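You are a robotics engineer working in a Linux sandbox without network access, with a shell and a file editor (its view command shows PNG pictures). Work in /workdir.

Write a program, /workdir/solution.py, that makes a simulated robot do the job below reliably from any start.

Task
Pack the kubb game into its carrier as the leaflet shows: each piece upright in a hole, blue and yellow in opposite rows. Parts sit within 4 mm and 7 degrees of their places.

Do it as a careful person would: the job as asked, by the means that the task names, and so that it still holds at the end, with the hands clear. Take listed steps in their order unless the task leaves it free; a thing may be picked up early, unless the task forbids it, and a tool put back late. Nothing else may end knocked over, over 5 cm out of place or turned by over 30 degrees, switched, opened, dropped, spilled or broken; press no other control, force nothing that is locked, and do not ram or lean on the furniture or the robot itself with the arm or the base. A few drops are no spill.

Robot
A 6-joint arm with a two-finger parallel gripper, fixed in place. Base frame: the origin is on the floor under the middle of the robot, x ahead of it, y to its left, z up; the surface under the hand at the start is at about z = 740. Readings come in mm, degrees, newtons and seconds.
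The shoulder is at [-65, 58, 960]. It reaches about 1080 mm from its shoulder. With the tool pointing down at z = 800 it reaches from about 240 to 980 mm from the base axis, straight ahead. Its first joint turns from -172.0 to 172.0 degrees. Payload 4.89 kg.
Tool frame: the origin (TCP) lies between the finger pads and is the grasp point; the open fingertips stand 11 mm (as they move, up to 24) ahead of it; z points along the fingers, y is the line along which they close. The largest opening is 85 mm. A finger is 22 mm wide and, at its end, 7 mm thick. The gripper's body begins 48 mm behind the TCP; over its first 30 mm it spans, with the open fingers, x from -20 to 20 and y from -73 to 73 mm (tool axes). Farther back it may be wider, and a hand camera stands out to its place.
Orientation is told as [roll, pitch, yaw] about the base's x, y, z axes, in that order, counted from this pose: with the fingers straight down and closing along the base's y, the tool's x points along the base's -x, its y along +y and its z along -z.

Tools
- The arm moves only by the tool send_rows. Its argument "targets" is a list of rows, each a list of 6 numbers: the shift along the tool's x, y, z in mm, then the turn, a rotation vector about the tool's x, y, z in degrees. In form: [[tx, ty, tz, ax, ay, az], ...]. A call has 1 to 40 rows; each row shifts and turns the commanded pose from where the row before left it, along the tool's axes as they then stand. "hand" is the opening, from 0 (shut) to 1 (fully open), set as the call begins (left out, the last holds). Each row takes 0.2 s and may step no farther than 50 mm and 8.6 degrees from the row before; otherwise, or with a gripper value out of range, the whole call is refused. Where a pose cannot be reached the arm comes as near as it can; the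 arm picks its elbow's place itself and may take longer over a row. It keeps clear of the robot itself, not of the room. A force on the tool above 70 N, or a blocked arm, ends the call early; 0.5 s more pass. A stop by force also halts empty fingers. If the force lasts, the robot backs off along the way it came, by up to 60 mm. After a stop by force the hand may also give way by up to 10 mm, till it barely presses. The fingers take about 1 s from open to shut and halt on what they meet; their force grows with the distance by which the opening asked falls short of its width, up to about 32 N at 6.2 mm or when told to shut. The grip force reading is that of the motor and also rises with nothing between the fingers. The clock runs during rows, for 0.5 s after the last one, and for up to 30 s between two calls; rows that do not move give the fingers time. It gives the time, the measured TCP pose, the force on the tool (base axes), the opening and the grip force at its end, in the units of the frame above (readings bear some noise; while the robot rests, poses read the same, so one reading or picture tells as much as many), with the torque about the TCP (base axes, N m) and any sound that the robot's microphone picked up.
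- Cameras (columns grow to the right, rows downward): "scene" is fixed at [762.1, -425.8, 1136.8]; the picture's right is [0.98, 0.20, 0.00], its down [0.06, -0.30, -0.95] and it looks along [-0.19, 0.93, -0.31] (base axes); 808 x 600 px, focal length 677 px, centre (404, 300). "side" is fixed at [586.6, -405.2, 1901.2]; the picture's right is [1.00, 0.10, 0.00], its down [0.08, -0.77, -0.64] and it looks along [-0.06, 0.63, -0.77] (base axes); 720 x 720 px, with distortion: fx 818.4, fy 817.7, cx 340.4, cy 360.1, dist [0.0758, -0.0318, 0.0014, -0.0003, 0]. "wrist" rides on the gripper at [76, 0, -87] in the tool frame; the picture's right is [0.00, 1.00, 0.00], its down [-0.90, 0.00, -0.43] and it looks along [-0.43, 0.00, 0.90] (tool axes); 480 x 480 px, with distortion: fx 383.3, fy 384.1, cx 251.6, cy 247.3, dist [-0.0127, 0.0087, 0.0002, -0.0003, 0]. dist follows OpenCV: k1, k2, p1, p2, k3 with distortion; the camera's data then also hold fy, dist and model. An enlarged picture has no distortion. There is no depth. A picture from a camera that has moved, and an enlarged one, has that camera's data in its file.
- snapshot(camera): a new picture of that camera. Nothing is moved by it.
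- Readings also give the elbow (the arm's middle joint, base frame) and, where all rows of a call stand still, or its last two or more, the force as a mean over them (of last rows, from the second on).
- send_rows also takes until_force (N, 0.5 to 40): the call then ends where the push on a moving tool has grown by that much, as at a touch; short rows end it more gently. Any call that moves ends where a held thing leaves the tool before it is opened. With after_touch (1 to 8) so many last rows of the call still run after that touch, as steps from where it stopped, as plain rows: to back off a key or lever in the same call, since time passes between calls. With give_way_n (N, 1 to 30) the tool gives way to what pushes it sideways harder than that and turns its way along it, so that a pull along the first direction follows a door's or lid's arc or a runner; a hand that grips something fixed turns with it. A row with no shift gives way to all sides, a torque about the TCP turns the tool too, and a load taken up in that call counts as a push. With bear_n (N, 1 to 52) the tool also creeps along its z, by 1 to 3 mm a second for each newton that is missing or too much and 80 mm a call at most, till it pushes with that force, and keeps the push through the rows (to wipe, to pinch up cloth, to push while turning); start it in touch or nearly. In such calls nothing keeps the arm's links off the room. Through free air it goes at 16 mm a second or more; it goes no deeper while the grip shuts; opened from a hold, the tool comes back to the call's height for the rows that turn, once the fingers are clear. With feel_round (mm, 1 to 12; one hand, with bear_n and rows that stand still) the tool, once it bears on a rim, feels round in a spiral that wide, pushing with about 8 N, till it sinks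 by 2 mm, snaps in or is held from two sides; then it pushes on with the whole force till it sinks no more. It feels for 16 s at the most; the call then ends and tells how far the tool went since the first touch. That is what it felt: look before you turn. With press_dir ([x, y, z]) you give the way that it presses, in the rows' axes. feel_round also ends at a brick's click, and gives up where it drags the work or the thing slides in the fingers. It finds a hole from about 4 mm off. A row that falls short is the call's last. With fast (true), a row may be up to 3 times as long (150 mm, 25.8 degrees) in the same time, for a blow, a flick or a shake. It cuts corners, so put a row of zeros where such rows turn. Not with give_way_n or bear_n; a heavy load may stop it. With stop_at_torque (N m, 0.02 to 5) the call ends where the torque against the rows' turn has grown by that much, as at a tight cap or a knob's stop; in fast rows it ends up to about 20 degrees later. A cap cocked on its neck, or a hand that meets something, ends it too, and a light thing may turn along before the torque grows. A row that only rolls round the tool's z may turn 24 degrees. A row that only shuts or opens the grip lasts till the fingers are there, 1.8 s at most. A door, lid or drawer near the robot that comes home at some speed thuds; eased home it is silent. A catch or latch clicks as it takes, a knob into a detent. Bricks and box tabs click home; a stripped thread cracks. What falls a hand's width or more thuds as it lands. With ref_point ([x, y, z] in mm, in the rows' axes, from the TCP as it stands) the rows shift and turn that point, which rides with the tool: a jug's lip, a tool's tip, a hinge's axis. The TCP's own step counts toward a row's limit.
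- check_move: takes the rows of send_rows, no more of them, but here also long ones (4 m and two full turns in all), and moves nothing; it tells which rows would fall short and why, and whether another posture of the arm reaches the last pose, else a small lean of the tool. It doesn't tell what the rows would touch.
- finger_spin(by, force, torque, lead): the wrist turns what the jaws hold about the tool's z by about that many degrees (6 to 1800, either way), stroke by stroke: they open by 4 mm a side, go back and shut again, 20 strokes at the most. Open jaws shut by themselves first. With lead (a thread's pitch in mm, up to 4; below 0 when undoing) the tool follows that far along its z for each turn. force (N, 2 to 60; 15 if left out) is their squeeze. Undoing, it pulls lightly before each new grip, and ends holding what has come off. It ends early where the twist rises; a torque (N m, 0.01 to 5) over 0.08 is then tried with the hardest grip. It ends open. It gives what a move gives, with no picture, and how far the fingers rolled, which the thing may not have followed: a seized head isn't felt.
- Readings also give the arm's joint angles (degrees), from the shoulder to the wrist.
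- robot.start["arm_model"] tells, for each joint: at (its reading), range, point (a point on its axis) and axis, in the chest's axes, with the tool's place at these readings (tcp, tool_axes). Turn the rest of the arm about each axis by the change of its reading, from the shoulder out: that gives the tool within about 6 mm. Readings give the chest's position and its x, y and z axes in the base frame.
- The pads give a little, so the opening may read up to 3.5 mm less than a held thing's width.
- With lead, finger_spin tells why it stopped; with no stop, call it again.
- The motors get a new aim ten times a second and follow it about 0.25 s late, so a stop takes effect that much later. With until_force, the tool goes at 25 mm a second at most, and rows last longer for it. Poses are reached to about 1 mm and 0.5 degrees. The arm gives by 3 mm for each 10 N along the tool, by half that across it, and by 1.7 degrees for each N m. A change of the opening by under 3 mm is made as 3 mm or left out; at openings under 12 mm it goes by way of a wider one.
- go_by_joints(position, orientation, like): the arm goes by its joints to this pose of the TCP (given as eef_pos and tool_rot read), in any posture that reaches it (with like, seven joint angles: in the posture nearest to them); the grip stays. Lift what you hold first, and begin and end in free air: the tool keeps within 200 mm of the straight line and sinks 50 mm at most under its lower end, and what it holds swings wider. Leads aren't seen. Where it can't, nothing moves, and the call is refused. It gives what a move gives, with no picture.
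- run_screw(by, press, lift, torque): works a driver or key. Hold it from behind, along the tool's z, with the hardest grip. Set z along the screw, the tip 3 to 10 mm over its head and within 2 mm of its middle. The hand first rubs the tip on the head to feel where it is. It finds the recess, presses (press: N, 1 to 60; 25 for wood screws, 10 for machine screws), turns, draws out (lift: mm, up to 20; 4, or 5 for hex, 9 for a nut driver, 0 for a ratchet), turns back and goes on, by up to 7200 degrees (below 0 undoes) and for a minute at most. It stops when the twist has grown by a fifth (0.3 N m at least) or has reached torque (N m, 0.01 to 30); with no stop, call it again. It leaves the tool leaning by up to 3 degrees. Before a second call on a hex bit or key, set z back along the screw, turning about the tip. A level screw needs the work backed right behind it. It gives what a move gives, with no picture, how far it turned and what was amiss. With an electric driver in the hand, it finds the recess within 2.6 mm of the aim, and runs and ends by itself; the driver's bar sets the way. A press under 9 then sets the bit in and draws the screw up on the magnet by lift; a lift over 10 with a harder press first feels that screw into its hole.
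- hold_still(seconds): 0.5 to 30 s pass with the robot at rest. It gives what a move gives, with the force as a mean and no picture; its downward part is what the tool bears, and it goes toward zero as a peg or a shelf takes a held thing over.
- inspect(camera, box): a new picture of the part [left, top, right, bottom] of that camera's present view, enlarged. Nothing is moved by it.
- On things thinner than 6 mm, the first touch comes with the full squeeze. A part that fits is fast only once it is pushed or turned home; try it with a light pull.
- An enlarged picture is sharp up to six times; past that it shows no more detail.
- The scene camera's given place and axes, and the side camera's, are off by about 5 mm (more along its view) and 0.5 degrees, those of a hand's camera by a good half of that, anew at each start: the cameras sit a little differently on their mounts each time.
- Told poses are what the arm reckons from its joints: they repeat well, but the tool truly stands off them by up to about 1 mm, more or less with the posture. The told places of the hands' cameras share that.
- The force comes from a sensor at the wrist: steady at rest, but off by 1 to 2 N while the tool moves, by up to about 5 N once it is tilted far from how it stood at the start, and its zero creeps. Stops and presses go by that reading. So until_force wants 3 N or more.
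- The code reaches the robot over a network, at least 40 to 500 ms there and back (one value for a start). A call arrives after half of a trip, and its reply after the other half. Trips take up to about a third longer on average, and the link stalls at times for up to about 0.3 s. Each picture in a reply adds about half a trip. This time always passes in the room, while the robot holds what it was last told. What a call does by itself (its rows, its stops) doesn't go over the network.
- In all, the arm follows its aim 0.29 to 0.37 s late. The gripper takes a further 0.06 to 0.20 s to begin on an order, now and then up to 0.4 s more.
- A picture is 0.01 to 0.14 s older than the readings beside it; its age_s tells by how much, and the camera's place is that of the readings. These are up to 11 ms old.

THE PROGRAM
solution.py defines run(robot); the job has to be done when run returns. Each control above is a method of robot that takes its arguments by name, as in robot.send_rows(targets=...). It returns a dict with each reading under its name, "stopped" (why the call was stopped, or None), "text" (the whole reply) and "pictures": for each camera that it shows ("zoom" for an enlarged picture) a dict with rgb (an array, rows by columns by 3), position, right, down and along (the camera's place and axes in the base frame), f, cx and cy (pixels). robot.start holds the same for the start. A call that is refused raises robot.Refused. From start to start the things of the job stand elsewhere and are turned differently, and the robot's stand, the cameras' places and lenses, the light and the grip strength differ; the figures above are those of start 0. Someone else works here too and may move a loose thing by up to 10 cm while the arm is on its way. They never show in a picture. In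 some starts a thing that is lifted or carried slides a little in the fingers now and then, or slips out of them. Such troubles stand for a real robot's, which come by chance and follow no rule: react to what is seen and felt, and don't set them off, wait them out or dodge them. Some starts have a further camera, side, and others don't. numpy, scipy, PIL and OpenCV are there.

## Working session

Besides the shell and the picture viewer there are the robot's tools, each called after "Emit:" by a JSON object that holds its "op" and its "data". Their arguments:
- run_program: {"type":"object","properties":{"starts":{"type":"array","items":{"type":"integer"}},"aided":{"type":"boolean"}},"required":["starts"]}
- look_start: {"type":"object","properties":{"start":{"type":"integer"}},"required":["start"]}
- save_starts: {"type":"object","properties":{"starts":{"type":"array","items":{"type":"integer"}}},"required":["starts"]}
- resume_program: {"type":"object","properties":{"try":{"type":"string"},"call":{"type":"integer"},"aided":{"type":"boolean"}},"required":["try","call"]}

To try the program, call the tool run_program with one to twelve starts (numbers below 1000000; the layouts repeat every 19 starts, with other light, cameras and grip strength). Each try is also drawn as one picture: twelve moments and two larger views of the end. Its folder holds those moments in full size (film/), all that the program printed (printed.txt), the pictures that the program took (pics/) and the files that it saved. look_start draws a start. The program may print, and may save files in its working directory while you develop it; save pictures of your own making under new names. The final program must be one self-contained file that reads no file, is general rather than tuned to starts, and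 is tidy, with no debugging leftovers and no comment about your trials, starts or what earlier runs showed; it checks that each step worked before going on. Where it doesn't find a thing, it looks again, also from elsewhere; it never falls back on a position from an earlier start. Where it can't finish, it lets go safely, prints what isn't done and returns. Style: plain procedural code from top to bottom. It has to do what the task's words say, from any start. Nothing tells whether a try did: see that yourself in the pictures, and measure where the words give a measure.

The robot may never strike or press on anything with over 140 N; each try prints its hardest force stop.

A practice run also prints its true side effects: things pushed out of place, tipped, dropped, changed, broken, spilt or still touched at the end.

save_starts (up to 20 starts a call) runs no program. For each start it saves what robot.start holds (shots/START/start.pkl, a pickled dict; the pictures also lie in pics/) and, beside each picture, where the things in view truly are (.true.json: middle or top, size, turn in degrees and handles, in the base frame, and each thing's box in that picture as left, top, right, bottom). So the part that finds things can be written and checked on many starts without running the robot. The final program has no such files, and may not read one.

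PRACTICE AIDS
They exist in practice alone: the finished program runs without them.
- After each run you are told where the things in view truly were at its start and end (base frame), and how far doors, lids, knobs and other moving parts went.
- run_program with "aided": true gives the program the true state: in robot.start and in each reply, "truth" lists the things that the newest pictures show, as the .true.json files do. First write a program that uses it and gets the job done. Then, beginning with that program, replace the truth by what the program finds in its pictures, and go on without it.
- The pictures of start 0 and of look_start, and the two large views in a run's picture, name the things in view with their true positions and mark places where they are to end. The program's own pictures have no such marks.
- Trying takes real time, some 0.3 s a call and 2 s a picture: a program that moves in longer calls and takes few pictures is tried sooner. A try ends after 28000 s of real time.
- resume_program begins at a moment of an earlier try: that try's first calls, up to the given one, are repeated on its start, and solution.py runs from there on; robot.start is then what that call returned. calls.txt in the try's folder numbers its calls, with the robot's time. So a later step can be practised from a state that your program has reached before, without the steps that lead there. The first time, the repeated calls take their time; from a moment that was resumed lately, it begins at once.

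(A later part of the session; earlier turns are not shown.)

View /workdir/pics/a.jpg

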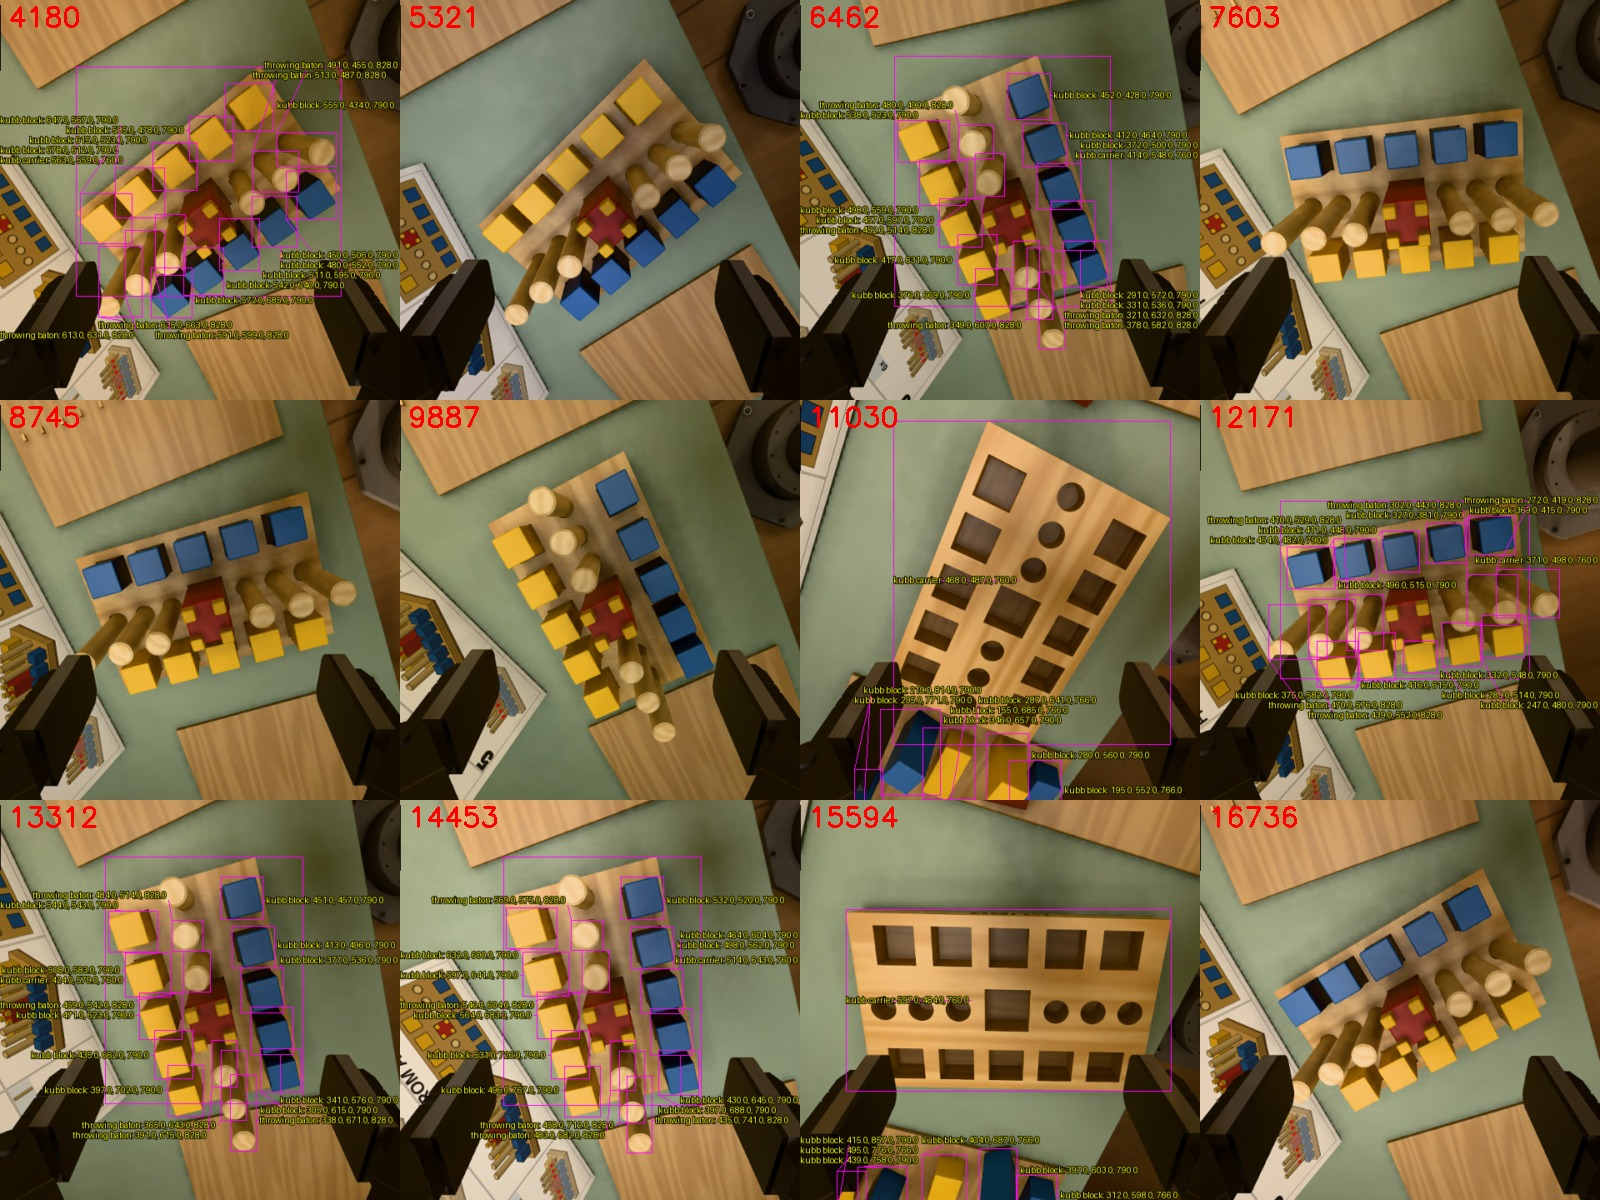

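Emit:
{"op": "run_program", "data": {"starts": [22804,24706,26608,28509,30410,32314,34215,36117,38018,39907,41811,43713]}}

```text
start 22804: the program ran to its end; ended at 957 s after 496 calls; force stops 0; side effects: none; picture: runs/022_start22804/film.png
truly, at the start (base frame, mm): kubb carrier middle [475.0, 459.0, 760.0], turned -52.0 degrees; kubb block middle [173.0, 530.0, 766.0], turned 61.0 degrees; kubb block middle [175.0, 709.0, 790.0], turned -54.0 degrees; kubb block middle [218.0, 567.0, 790.0], turned 149.0 degrees; kubb block middle [52.0, 614.0, 790.0], turned 58.0 degrees; kubb block middle [354.0, 626.0, 790.0], turned 178.0 degrees; kubb block middle [183.0, 786.0, 790.0], turned 137.0 degrees; kubb block middle [354.0, 711.0, 766.0], turned 61.0 degrees; kubb block middle [130.0, 663.0, 766.0], turned 61.0 degrees; kubb block middle [263.0, 621.0, 766.0], turned 61.0 degrees; kubb block middle [239.0, 747.0, 790.0], turned 90.0 degrees; throwing baton middle [599.0, 79.0, 760.0], turned -133.0 degrees; throwing baton middle [635.0, 116.0, 760.0], turned -133.0 degrees; throwing baton middle [671.0, 154.0, 760.0], turned -133.0 degrees; throwing baton middle [707.0, 192.0, 760.0], turned -133.0 degrees; throwing baton middle [742.0, 229.0, 760.0], turned -133.0 degrees
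truly, at the end (base frame, mm): 
All pieces stand in their holes.

start 24706: the program ran to its end; ended at 849 s after 480 calls; force stops 0; side effects: none; picture: runs/022_start24706/film.png
truly, at the start (base frame, mm): kubb carrier middle [560.0, 541.0, 760.0], turned -121.0 degrees; kubb block middle [247.0, 643.0, 766.0], turned 109.0 degrees; kubb block middle [277.0, 819.0, 790.0], turned -63.0 degrees; kubb block middle [421.0, 728.0, 790.0], turned -55.0 degrees; kubb block middle [174.0, 743.0, 790.0], turned -57.0 degrees; kubb block middle [284.0, 690.0, 790.0], turned -92.0 degrees; kubb block middle [388.0, 778.0, 790.0], turned -7.0 degrees; kubb block middle [454.0, 795.0, 766.0], turned 109.0 degrees; kubb block middle [226.0, 781.0, 766.0], turned 109.0 degrees; kubb block middle [351.0, 719.0, 766.0], turned 109.0 degrees; kubb block middle [331.0, 919.0, 790.0], turned -44.0 degrees; throwing baton middle [713.0, 164.0, 760.0], turned -137.0 degrees; throwing baton middle [751.0, 200.0, 760.0], turned -137.0 degrees; throwing baton middle [789.0, 235.0, 760.0], turned -137.0 degrees; throwing baton middle [827.0, 270.0, 760.0], turned -137.0 degrees; throwing baton middle [866.0, 305.0, 760.0], turned -137.0 degrees
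truly, at the end (base frame, mm): kubb carrier middle [560.0, 541.0, 760.0], turned -121.0 degrees; kubb block middle [449.0, 481.0, 790.0], turned 60.0 degrees; kubb block middle [478.0, 528.0, 790.0], turned -31.0 degrees; kubb block middle [505.0, 574.0, 790.0], turned -31.0 degrees; kubb block middle [533.0, 620.0, 790.0], turned -31.0 degrees; kubb block middle [560.0, 666.0, 790.0], turned -121.0 degrees; kubb block middle [643.0, 554.0, 790.0], turned -31.0 degrees; kubb block middle [558.0, 415.0, 790.0], turned 59.0 degrees; kubb block middle [614.0, 508.0, 790.0], turned 59.0 degrees; kubb block middle [586.0, 462.0, 790.0], turned 59.0 degrees; kubb block middle [670.0, 600.0, 790.0], turned -31.0 degrees; throwing baton middle [624.0, 649.0, 828.0], turned 29.0 degrees; throwing baton middle [604.0, 616.0, 828.0], turned 59.0 degrees; throwing baton middle [584.0, 584.0, 828.0], turned 59.0 degrees; throwing baton middle [514.0, 465.0, 828.0], turned 44.0 degrees; throwing baton middle [494.0, 432.0, 828.0], turned 44.0 degrees
All pieces stand in their holes.

start 26608: the program ran to its end; ended at 796 s after 479 calls; force stops 0; side effects: none; picture: runs/022_start26608/film.png
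truly, at the start (base frame, mm): kubb carrier middle [523.0, 549.0, 760.0], turned 51.0 degrees; kubb block middle [304.0, 623.0, 766.0], turned -172.0 degrees; kubb block middle [385.0, 801.0, 790.0], turned 20.0 degrees; kubb block middle [437.0, 761.0, 790.0], turned -50.0 degrees; kubb block middle [349.0, 665.0, 790.0], turned -144.0 degrees; kubb block middle [328.0, 769.0, 790.0], turned -44.0 degrees; kubb block middle [381.0, 910.0, 790.0], turned 156.0 degrees; kubb block middle [482.0, 807.0, 766.0], turned -172.0 degrees; kubb block middle [259.0, 755.0, 766.0], turned -172.0 degrees; kubb block middle [393.0, 715.0, 766.0], turned -172.0 degrees; kubb block middle [425.0, 872.0, 790.0], turned -52.0 degrees; throwing baton middle [734.0, 169.0, 760.0], turned -147.0 degrees; throwing baton middle [778.0, 197.0, 760.0], turned -147.0 degrees; throwing baton middle [822.0, 225.0, 760.0], turned -147.0 degrees; throwing baton middle [866.0, 253.0, 760.0], turned -147.0 degrees; throwing baton middle [909.0, 281.0, 760.0], turned -147.0 degrees
truly, at the end (base frame, mm): kubb carrier middle [523.0, 549.0, 760.0], turned 51.0 degrees; kubb block middle [406.0, 505.0, 790.0], turned 51.0 degrees; kubb block middle [507.0, 631.0, 790.0], turned 51.0 degrees; kubb block middle [439.0, 548.0, 790.0], turned -38.0 degrees; kubb block middle [541.0, 674.0, 790.0], turned -129.0 degrees; kubb block middle [473.0, 589.0, 790.0], turned -38.0 degrees; kubb block middle [506.0, 426.0, 790.0], turned 141.0 degrees; kubb block middle [607.0, 551.0, 790.0], turned 52.0 degrees; kubb block middle [640.0, 593.0, 790.0], turned 51.0 degrees; kubb block middle [573.0, 509.0, 790.0], turned 51.0 degrees; kubb block middle [539.0, 467.0, 790.0], turned -129.0 degrees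; throwing baton middle [602.0, 648.0, 828.0], turned 22.0 degrees; throwing baton middle [578.0, 618.0, 828.0], turned 36.0 degrees; throwing baton middle [554.0, 589.0, 828.0], turned 51.0 degrees; throwing baton middle [491.0, 510.0, 828.0], turned 36.0 degrees; throwing baton middle [467.0, 481.0, 828.0], turned 37.0 degrees
All pieces stand in their holes.

start 28509: the program ran to its end; ended at 860 s after 513 calls; force stops 0; side effects: none; picture: runs/022_start28509/film.png
truly, at the start (base frame, mm): kubb carrier middle [487.0, 622.0, 760.0], turned 57.0 degrees; kubb block middle [255.0, 677.0, 766.0], turned 48.0 degrees; kubb block middle [134.0, 790.0, 790.0], turned 109.0 degrees; kubb block middle [419.0, 779.0, 790.0], turned 134.0 degrees; kubb block middle [162.0, 731.0, 790.0], turned -133.0 degrees; kubb block middle [340.0, 852.0, 790.0], turned -46.0 degrees; kubb block middle [290.0, 903.0, 790.0], turned -38.0 degrees; kubb block middle [425.0, 869.0, 766.0], turned 48.0 degrees; kubb block middle [205.0, 807.0, 766.0], turned 48.0 degrees; kubb block middle [340.0, 773.0, 766.0], turned 48.0 degrees; kubb block middle [354.0, 944.0, 790.0], turned 76.0 degrees; throwing baton middle [666.0, 235.0, 760.0], turned -144.0 degrees; throwing baton middle [708.0, 265.0, 760.0], turned -144.0 degrees; throwing baton middle [750.0, 295.0, 760.0], turned -144.0 degrees; throwing baton middle [793.0, 326.0, 760.0], turned -144.0 degrees; throwing baton middle [835.0, 356.0, 760.0], turned -144.0 degrees
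truly, at the end (base frame, mm): 
All pieces stand in their holes.

start 30410: the program ran to its end; ended at 991 s after 481 calls; force stops 0; side effects: none; picture: runs/022_start30410/film.png
truly, at the start (base frame, mm): kubb carrier middle [468.0, 487.0, 760.0], turned -45.0 degrees; kubb block middle [195.0, 552.0, 766.0], turned -123.0 degrees; kubb block middle [295.0, 771.0, 790.0], turned 26.0 degrees; kubb block middle [346.0, 657.0, 790.0], turned -152.0 degrees; kubb block middle [67.0, 666.0, 790.0], turned -73.0 degrees; kubb block middle [219.0, 814.0, 790.0], turned -123.0 degrees; kubb block middle [280.0, 560.0, 790.0], turned -142.0 degrees; kubb block middle [379.0, 731.0, 766.0], turned -123.0 degrees; kubb block middle [155.0, 685.0, 766.0], turned -123.0 degrees; kubb block middle [287.0, 641.0, 766.0], turned -123.0 degrees; kubb block middle [271.0, 852.0, 790.0], turned 153.0 degrees; throwing baton middle [673.0, 113.0, 760.0], turned -125.0 degrees; throwing baton middle [703.0, 156.0, 760.0], turned -125.0 degrees; throwing baton middle [734.0, 198.0, 760.0], turned -125.0 degrees; throwing baton middle [764.0, 240.0, 760.0], turned -125.0 degrees; throwing baton middle [794.0, 283.0, 760.0], turned -125.0 degrees
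truly, at the end (base frame, mm): kubb carrier middle [468.0, 487.0, 760.0], turned -45.0 degrees; kubb block middle [499.0, 364.0, 790.0], turned 135.0 degrees; kubb block middle [347.0, 518.0, 790.0], turned -45.0 degrees; kubb block middle [423.0, 442.0, 790.0], turned 135.0 degrees; kubb block middle [385.0, 479.0, 790.0], turned 135.0 degrees; kubb block middle [462.0, 403.0, 790.0], turned 135.0 degrees; kubb block middle [437.0, 609.0, 790.0], turned -135.0 degrees; kubb block middle [590.0, 456.0, 790.0], turned -45.0 degrees; kubb block middle [513.0, 531.0, 790.0], turned 135.0 degrees; kubb block middle [552.0, 494.0, 790.0], turned -45.0 degrees; kubb block middle [476.0, 570.0, 790.0], turned 45.0 degrees; throwing baton middle [380.0, 576.0, 828.0], turned 30.0 degrees; throwing baton middle [406.0, 549.0, 828.0], turned 150.0 degrees; throwing baton middle [433.0, 522.0, 828.0], turned 135.0 degrees; throwing baton middle [530.0, 425.0, 828.0], turned 150.0 degrees; throwing baton middle [557.0, 398.0, 828.0], turned 150.0 degrees
All pieces stand in their holes.

start 32314: the program ran to its end; ended at 944 s after 515 calls; force stops 0; side effects: none; picture: runs/022_start32314/film.png
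truly, at the start (base frame, mm): kubb carrier middle [597.0, 484.0, 760.0], turned -119.0 degrees; kubb block middle [312.0, 598.0, 766.0], turned -5.0 degrees; kubb block middle [317.0, 776.0, 790.0], turned -55.0 degrees; kubb block middle [439.0, 758.0, 790.0], turned 117.0 degrees; kubb block middle [173.0, 704.0, 790.0], turned 59.0 degrees; kubb block middle [397.0, 604.0, 790.0], turned 165.0 degrees; kubb block middle [363.0, 820.0, 790.0], turned -43.0 degrees; kubb block middle [495.0, 776.0, 766.0], turned -5.0 degrees; kubb block middle [271.0, 731.0, 766.0], turned -5.0 degrees; kubb block middle [403.0, 687.0, 766.0], turned -5.0 degrees; kubb block middle [415.0, 857.0, 790.0], turned -70.0 degrees; throwing baton middle [754.0, 164.0, 760.0], turned -133.0 degrees; throwing baton middle [789.0, 201.0, 760.0], turned -133.0 degrees; throwing baton middle [825.0, 239.0, 760.0], turned -133.0 degrees; throwing baton middle [861.0, 277.0, 760.0], turned -133.0 degrees; throwing baton middle [897.0, 315.0, 760.0], turned -133.0 degrees
truly, at the end (base frame, mm): kubb carrier middle [597.0, 484.0, 760.0], turned -119.0 degrees; kubb block middle [488.0, 422.0, 790.0], turned 60.0 degrees; kubb block middle [568.0, 563.0, 790.0], turned -29.0 degrees; kubb block middle [541.0, 516.0, 790.0], turned 151.0 degrees; kubb block middle [593.0, 610.0, 790.0], turned 60.0 degrees; kubb block middle [514.0, 469.0, 790.0], turned 60.0 degrees; kubb block middle [706.0, 548.0, 790.0], turned -30.0 degrees; kubb block middle [626.0, 406.0, 790.0], turned 61.0 degrees; kubb block middle [653.0, 453.0, 790.0], turned 60.0 degrees; kubb block middle [600.0, 359.0, 790.0], turned 60.0 degrees; kubb block middle [678.0, 500.0, 790.0], turned -119.0 degrees; throwing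 baton middle [659.0, 594.0, 828.0], turned 16.0 degrees; throwing baton middle [640.0, 561.0, 828.0], turned 46.0 degrees; throwing baton middle [621.0, 527.0, 828.0], turned 45.0 degrees; throwing baton middle [554.0, 407.0, 828.0], turned 46.0 degrees; throwing baton middle [534.0, 374.0, 828.0], turned 45.0 degrees
All pieces stand in their holes.

start 34215: the program ran to its end; ended at 988 s after 543 calls; force stops 0; side effects: none; picture: runs/022_start34215/film.png
truly, at the start (base frame, mm): kubb carrier middle [379.0, 592.0, 760.0], turned 131.0 degrees; kubb block middle [102.0, 672.0, 766.0], turned -34.0 degrees; kubb block middle [116.0, 830.0, 790.0], turned 63.0 degrees; kubb block middle [199.0, 839.0, 790.0], turned 15.0 degrees; kubb block middle [14.0, 759.0, 790.0], turned -48.0 degrees; kubb block middle [147.0, 717.0, 790.0], turned -45.0 degrees; kubb block middle [98.0, 914.0, 790.0], turned -117.0 degrees; kubb block middle [283.0, 853.0, 766.0], turned -34.0 degrees; kubb block middle [59.0, 805.0, 766.0], turned -34.0 degrees; kubb block middle [192.0, 762.0, 766.0], turned -34.0 degrees; kubb block middle [166.0, 967.0, 790.0], turned -83.0 degrees; throwing baton middle [518.0, 246.0, 760.0], turned -139.0 degrees; throwing baton middle [557.0, 280.0, 760.0], turned -139.0 degrees; throwing baton middle [597.0, 314.0, 760.0], turned -139.0 degrees; throwing baton middle [636.0, 348.0, 760.0], turned -139.0 degrees; throwing baton middle [676.0, 381.0, 760.0], turned -139.0 degrees
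truly, at the end (base frame, mm): 
All pieces stand in their holes.

start 36117: the program ran to its end; ended at 759 s after 476 calls; force stops 0; side effects: none; picture: runs/022_start36117/film.png
truly, at the start (base frame, mm): kubb carrier middle [547.0, 578.0, 760.0], turned 44.0 degrees; kubb block middle [243.0, 672.0, 766.0], turned 110.0 degrees; kubb block middle [332.0, 846.0, 790.0], turned 61.0 degrees; kubb block middle [341.0, 682.0, 790.0], turned -142.0 degrees; kubb block middle [180.0, 723.0, 790.0], turned 113.0 degrees; kubb block middle [288.0, 717.0, 790.0], turned -45.0 degrees; kubb block middle [237.0, 906.0, 790.0], turned -19.0 degrees; kubb block middle [424.0, 853.0, 766.0], turned 110.0 degrees; kubb block middle [201.0, 805.0, 766.0], turned 110.0 degrees; kubb block middle [334.0, 762.0, 766.0], turned 110.0 degrees; kubb block middle [344.0, 926.0, 790.0], turned 73.0 degrees; throwing baton middle [657.0, 264.0, 760.0], turned -130.0 degrees; throwing baton middle [690.0, 304.0, 760.0], turned -130.0 degrees; throwing baton middle [723.0, 344.0, 760.0], turned -130.0 degrees; throwing baton middle [757.0, 384.0, 760.0], turned -130.0 degrees; throwing baton middle [790.0, 424.0, 760.0], turned -130.0 degrees
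truly, at the end (base frame, mm): kubb carrier middle [547.0, 578.0, 760.0], turned 44.0 degrees; kubb block middle [513.0, 457.0, 790.0], turned 43.0 degrees; kubb block middle [552.0, 495.0, 790.0], turned 44.0 degrees; kubb block middle [630.0, 569.0, 790.0], turned 134.0 degrees; kubb block middle [591.0, 531.0, 790.0], turned 43.0 degrees; kubb block middle [669.0, 605.0, 790.0], turned -46.0 degrees; kubb block middle [581.0, 699.0, 790.0], turned -46.0 degrees; kubb block middle [502.0, 624.0, 790.0], turned 44.0 degrees; kubb block middle [464.0, 587.0, 790.0], turned 44.0 degrees; kubb block middle [425.0, 549.0, 790.0], turned 44.0 degrees; kubb block middle [542.0, 661.0, 790.0], turned 44.0 degrees; throwing baton middle [638.0, 665.0, 828.0], turned 14.0 degrees; throwing baton middle [610.0, 638.0, 828.0], turned 44.0 degrees; throwing baton middle [582.0, 612.0, 828.0], turned 44.0 degrees; throwing baton middle [510.0, 543.0, 828.0], turned 44.0 degrees; throwing baton middle [484.0, 516.0, 828.0], turned 29.0 degrees
All pieces stand in their holes.

start 38018: the program ran to its end; ended at 853 s after 469 calls; force stops 0; side effects: none; picture: runs/022_start38018/film.png
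truly, at the start (base frame, mm): kubb carrier middle [509.0, 511.0, 760.0], turned -115.0 degrees; kubb block middle [254.0, 589.0, 766.0], turned -94.0 degrees; kubb block middle [264.0, 767.0, 790.0], turned -56.0 degrees; kubb block middle [375.0, 736.0, 790.0], turned 131.0 degrees; kubb block middle [170.0, 680.0, 790.0], turned -50.0 degrees; kubb block middle [280.0, 649.0, 790.0], turned 170.0 degrees; kubb block middle [328.0, 793.0, 790.0], turned 125.0 degrees; kubb block middle [442.0, 763.0, 766.0], turned -94.0 degrees; kubb block middle [217.0, 724.0, 766.0], turned -94.0 degrees; kubb block middle [348.0, 676.0, 766.0], turned -94.0 degrees; kubb block middle [382.0, 841.0, 790.0], turned -113.0 degrees; throwing baton middle [658.0, 168.0, 760.0], turned -138.0 degrees; throwing baton middle [697.0, 202.0, 760.0], turned -138.0 degrees; throwing baton middle [736.0, 236.0, 760.0], turned -138.0 degrees; throwing baton middle [775.0, 271.0, 760.0], turned -138.0 degrees; throwing baton middle [814.0, 305.0, 760.0], turned -138.0 degrees
truly, at the end (base frame, mm): kubb carrier middle [509.0, 511.0, 760.0], turned -115.0 degrees; kubb block middle [406.0, 441.0, 790.0], turned 65.0 degrees; kubb block middle [429.0, 490.0, 790.0], turned -25.0 degrees; kubb block middle [451.0, 539.0, 790.0], turned 155.0 degrees; kubb block middle [474.0, 588.0, 790.0], turned -25.0 degrees; kubb block middle [497.0, 636.0, 790.0], turned 155.0 degrees; kubb block middle [590.0, 534.0, 790.0], turned 65.0 degrees; kubb block middle [544.0, 435.0, 790.0], turned 65.0 degrees; kubb block middle [521.0, 387.0, 790.0], turned -115.0 degrees; kubb block middle [567.0, 485.0, 790.0], turned 65.0 degrees; kubb block middle [613.0, 582.0, 790.0], turned 155.0 degrees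; throwing baton middle [563.0, 625.0, 828.0], turned 20.0 degrees; throwing baton middle [546.0, 591.0, 828.0], turned 50.0 degrees; throwing baton middle [531.0, 556.0, 828.0], turned 65.0 degrees; throwing baton middle [471.0, 432.0, 828.0], turned 50.0 degrees; throwing baton middle [455.0, 397.0, 828.0], turned 50.0 degrees
All pieces stand in their holes.

start 39907: the program ran to its end; ended at 924 s after 531 calls; force stops 0; side effects: none; picture: runs/022_start39907/film.png
truly, at the start (base frame, mm): kubb carrier middle [488.0, 488.0, 760.0], turned -45.0 degrees; kubb block middle [201.0, 552.0, 766.0], turned 149.0 degrees; kubb block middle [199.0, 780.0, 790.0], turned -148.0 degrees; kubb block middle [336.0, 676.0, 790.0], turned -34.0 degrees; kubb block middle [137.0, 610.0, 790.0], turned 32.0 degrees; kubb block middle [291.0, 565.0, 790.0], turned -174.0 degrees; kubb block middle [288.0, 747.0, 790.0], turned 39.0 degrees; kubb block middle [382.0, 734.0, 766.0], turned 149.0 degrees; kubb block middle [159.0, 685.0, 766.0], turned 149.0 degrees; kubb block middle [292.0, 643.0, 766.0], turned 149.0 degrees; kubb block middle [256.0, 849.0, 790.0], turned -118.0 degrees; throwing baton middle [633.0, 125.0, 760.0], turned -138.0 degrees; throwing baton middle [671.0, 160.0, 760.0], turned -138.0 degrees; throwing baton middle [710.0, 195.0, 760.0], turned -138.0 degrees; throwing baton middle [749.0, 229.0, 760.0], turned -138.0 degrees; throwing baton middle [787.0, 264.0, 760.0], turned -138.0 degrees
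truly, at the end (base frame, mm): 
All pieces stand in their holes.

start 41811: the program ran to its end; ended at 831 s after 508 calls; force stops 0; side effects: none; picture: runs/022_start41811/film.png
truly, at the start (base frame, mm): kubb carrier middle [371.0, 498.0, 760.0], turned 39.0 degrees; kubb block middle [97.0, 580.0, 766.0], turned 163.0 degrees; kubb block middle [124.0, 643.0, 790.0], turned 146.0 degrees; kubb block middle [230.0, 718.0, 790.0], turned -50.0 degrees; kubb block middle [67.0, 793.0, 790.0], turned 101.0 degrees; kubb block middle [183.0, 598.0, 790.0], turned -14.0 degrees; kubb block middle [153.0, 787.0, 790.0], turned -126.0 degrees; kubb block middle [275.0, 764.0, 766.0], turned 163.0 degrees; kubb block middle [52.0, 712.0, 766.0], turned 163.0 degrees; kubb block middle [186.0, 672.0, 766.0], turned 163.0 degrees; kubb block middle [164.0, 873.0, 790.0], turned -73.0 degrees; throwing baton middle [514.0, 173.0, 760.0], turned -139.0 degrees; throwing baton middle [554.0, 207.0, 760.0], turned -139.0 degrees; throwing baton middle [593.0, 241.0, 760.0], turned -139.0 degrees; throwing baton middle [632.0, 275.0, 760.0], turned -139.0 degrees; throwing baton middle [672.0, 309.0, 760.0], turned -139.0 degrees
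truly, at the end (base frame, mm): 
All pieces stand in their holes.

start 43713: the program ran to its end; ended at 1017 s after 486 calls; force stops 0; side effects: none; picture: runs/022_start43713/film.png
truly, at the start (base frame, mm): kubb carrier middle [514.0, 643.0, 760.0], turned -51.0 degrees; kubb block middle [181.0, 718.0, 766.0], turned 73.0 degrees; kubb block middle [262.0, 717.0, 790.0], turned -38.0 degrees; kubb block middle [214.0, 886.0, 790.0], turned -56.0 degrees; kubb block middle [114.0, 805.0, 790.0], turned -98.0 degrees; kubb block middle [206.0, 786.0, 790.0], turned 5.0 degrees; kubb block middle [355.0, 745.0, 780.0], turned 35.0 degrees; kubb block middle [372.0, 889.0, 766.0], turned 73.0 degrees; kubb block middle [146.0, 854.0, 766.0], turned 73.0 degrees; kubb block middle [277.0, 804.0, 766.0], turned 73.0 degrees; kubb block middle [226.0, 972.0, 790.0], turned 116.0 degrees; throwing baton middle [639.0, 256.0, 760.0], turned -137.0 degrees; throwing baton middle [677.0, 292.0, 760.0], turned -137.0 degrees; throwing baton middle [715.0, 328.0, 760.0], turned -137.0 degrees; throwing baton middle [753.0, 363.0, 760.0], turned -137.0 degrees; throwing baton middle [791.0, 399.0, 760.0], turned -137.0 degrees
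truly, at the end (base frame, mm): 
All pieces stand in their holes.
```

View /workdir/pics/a.jpg

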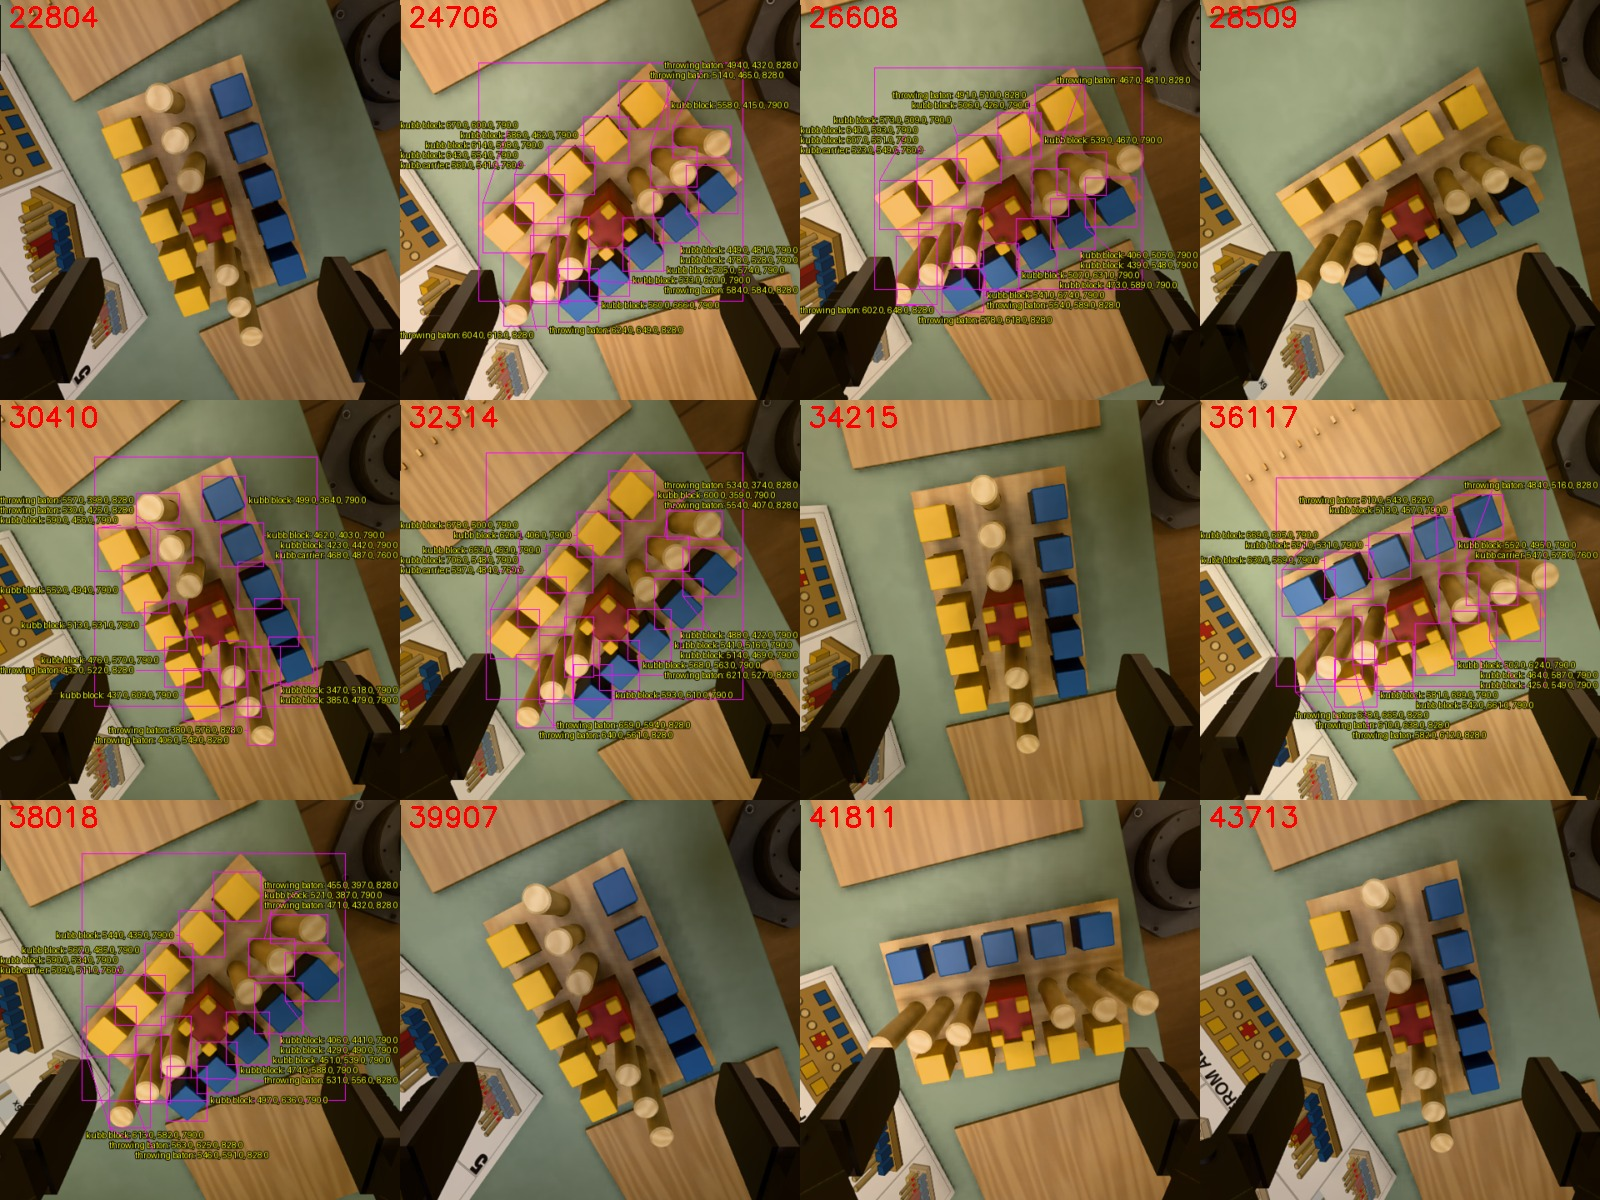

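```bash
cd /workdir && md5sum solution.py /tmp/final_v2.py && wc -l solution.py && python3 -m py_compile solution.py && grep -nE "open\(|pickle|truth|imwrite|\.save\(|np\.load|TODO|debug" solution.py; ls; ls -d */ ; ls runs 2>/dev/null | tail -20
```

```text
71b3b7fc14ea08067cdcf81c5d4a6f29  solution.py
71b3b7fc14ea08067cdcf81c5d4a6f29  /tmp/final_v2.py
1518 solution.py
__pycache__
dev
ev.sh
final.sh
mk.sh
pics
runs
shots
solution.py
src
start0
summ.py
__pycache__/
dev/
pics/
runs/
shots/
src/
start0/
021_start15594
021_start16736
021_start4180
021_start5321
021_start6462
021_start7603
021_start8745
021_start9887
022_start22804
022_start24706
022_start26608
022_start28509
022_start30410
022_start32314
022_start34215
022_start36117
022_start38018
022_start39907
022_start41811
022_start43713
```

```bash
cd /workdir && find . -maxdepth 3 -name "*22804*" | head; grep -n "^def " solution.py
```

```text
./runs/022_start22804
62:def unit(v):
66:def turn(vector):
70:def turn_vector(R):
74:def heading(v):
78:def angle_between(a, b):
82:def make_thing(kind, p, R):
88:def is_lying(piece):
92:def parts_of(thing):
101:def solids_of(things):
106:def tip_reach(opening):
111:def hand_solids(p, R, opening):
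127:def hidden_by(solids, eye, points, margin):
142:def distance_to(solids, points, far=30.0):
160:def skin_of(solids, spacing):
173:def overlaps(thing, others, depth):
188:def read_arm(start):
197:def solve_arm(arm, p, R):
219:def within_reach(arm, p, R):
228:def arm_solids(arm, p, R):
239:def path_between(arm, start, end, step=45.0):
251:def path_through(arm, poses, step=45.0):
258:def make_view(picture, camera, mount, blockers):
273:def place_view(view, extra):
278:def project(view, points):
283:def in_picture(view, pixels, border):
287:def sample(image, pixels):
294:def straight_edge(middle, along, half_length, outward, weight):
302:def round_edge(middle, radius, count):
308:def box_edges(half, eye):
323:def baton_edges(half, eye):
343:def carrier_edges(half):
357:def visible_edges(thing, view, others):
375:def edge_frames(view, points, tangents, outward):
384:def edge_strength(kind, inner, outer):
390:def match_edges(thing, view, others, reach):
415:def freedom(shifts, turns, axes=np.eye(3)):
420:def fit(loose, views, others, reaches, view_error=None, mount_error=None):
466:def edge_support(thing, views, others):
479:def make_grid(middle, radius, cell):
483:def from_above(view, image, grid, z):
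491:def spot_carrier(view, grid, z):
515:def find_carrier(views, grid, z):
520:def tint(rgb, kind):
537:def masked_tints(views, kind, known):
553:def outline_contrast(kind, p, R, view, image, gap):
583:def tint_scores(kind, views, images, p, R, gap):
596:def edge_field(view):
604:def edge_scores(models, p, R, gap):
619:def climb(score, p, R, stages, vary):
636:def seek_nearby(thing, views, others, pivot, spread):
660:def find_leaflet(views, carrier, shoulder):
677:def seed_poses(kind, views, images, grid, table_z, on_board, rng):
708:def lowest(thing):
714:def levelling_turn(piece):
723:def turn_crown_up(king, views, table_z):
738:def piece_support(piece, views, others):
747:def refine_piece(piece, views, others, table_z):
767:def is_possible(piece, views, others, table_z):
774:def find_pieces(kind, wanted, views, known, grid, table_z, on_board, least):
811:def hand_skin(opening):
818:def obstacles(job, but=None):
828:def clearance(job, p, R, skin, solids):
844:def pose_costs(job, p, R, opening, solids):
856:def grip_on(piece, lean, depth):
865:def like_turns(piece):
877:def best_pose(job, piece, grip, places, turns, gaps, extra=0.0):
896:def cheapest(choices):
900:def plan_pick(job, piece, grip):
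904:def seat_of(job, kind, hole):
909:def assign_holes(job):
917:def free_holes(job, kind):
922:def plan_place(job, piece, grip, like=None):
946:def plan_packing(job, pieces):
958:def plan_rest(job, piece, grip, keep_clear=()):
981:def plan_setting_aside(job, piece, price, keep_clear=(), roll=0):
1000:def plans_for_neighbours(job, piece):
1020:def plan_step(job, pieces):
1032:def plan_route(job, start, goal, skin, solids):
1055:def tool_pose(job):
1060:def move(job, poses, opening=None, step=45.0, rest=1, **options):
1083:def shift(job, by, **options):
1088:def note_grip(job):
1094:def still_held(job):
1098:def travel(job, goal, opening=None):
1108:def look(job, camera, things=None):
1127:def look_fixed(job, things=None):
1131:def look_from(job, target, distance, yaw, pitch, things=None):
1148:def things_of(job):
1152:def loose_pieces(job, kind=None):
1156:def missing(job, kind):
1160:def forget(job, piece):
1168:def follow_carrier(job):
1174:def hole_under(job, piece):
1183:def track_carrier(job, views):
1202:def drop_moved_pieces(job, views):
1211:def check_packed(job, views, pieces):
1223:def add_missing_pieces(job, views, middle, radius):
1232:def sweep(job, middle, yaw, pitch, bearings, stretch=1.0):
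1241:def calibrate_fixed_camera(job, views):
1254:def survey(job):
1291:def search(job, place=None):
1313:def measure_in_hand(job):
1332:def pick_up(job, pick):
1367:def let_go(job, opening):
1373:def aim(job, place, height):
1380:def foot_offset(job, place):
1386:def insert(job, place):
1405:def pack_held(job, place):
1428:def lower_and_let_go(job, opening):
1437:def set_down(job, place):
1444:def carry_out(job, plan):
1465:def pack_kind(job, kind):
1483:def check_packing(job):
1491:def run(robot):
```

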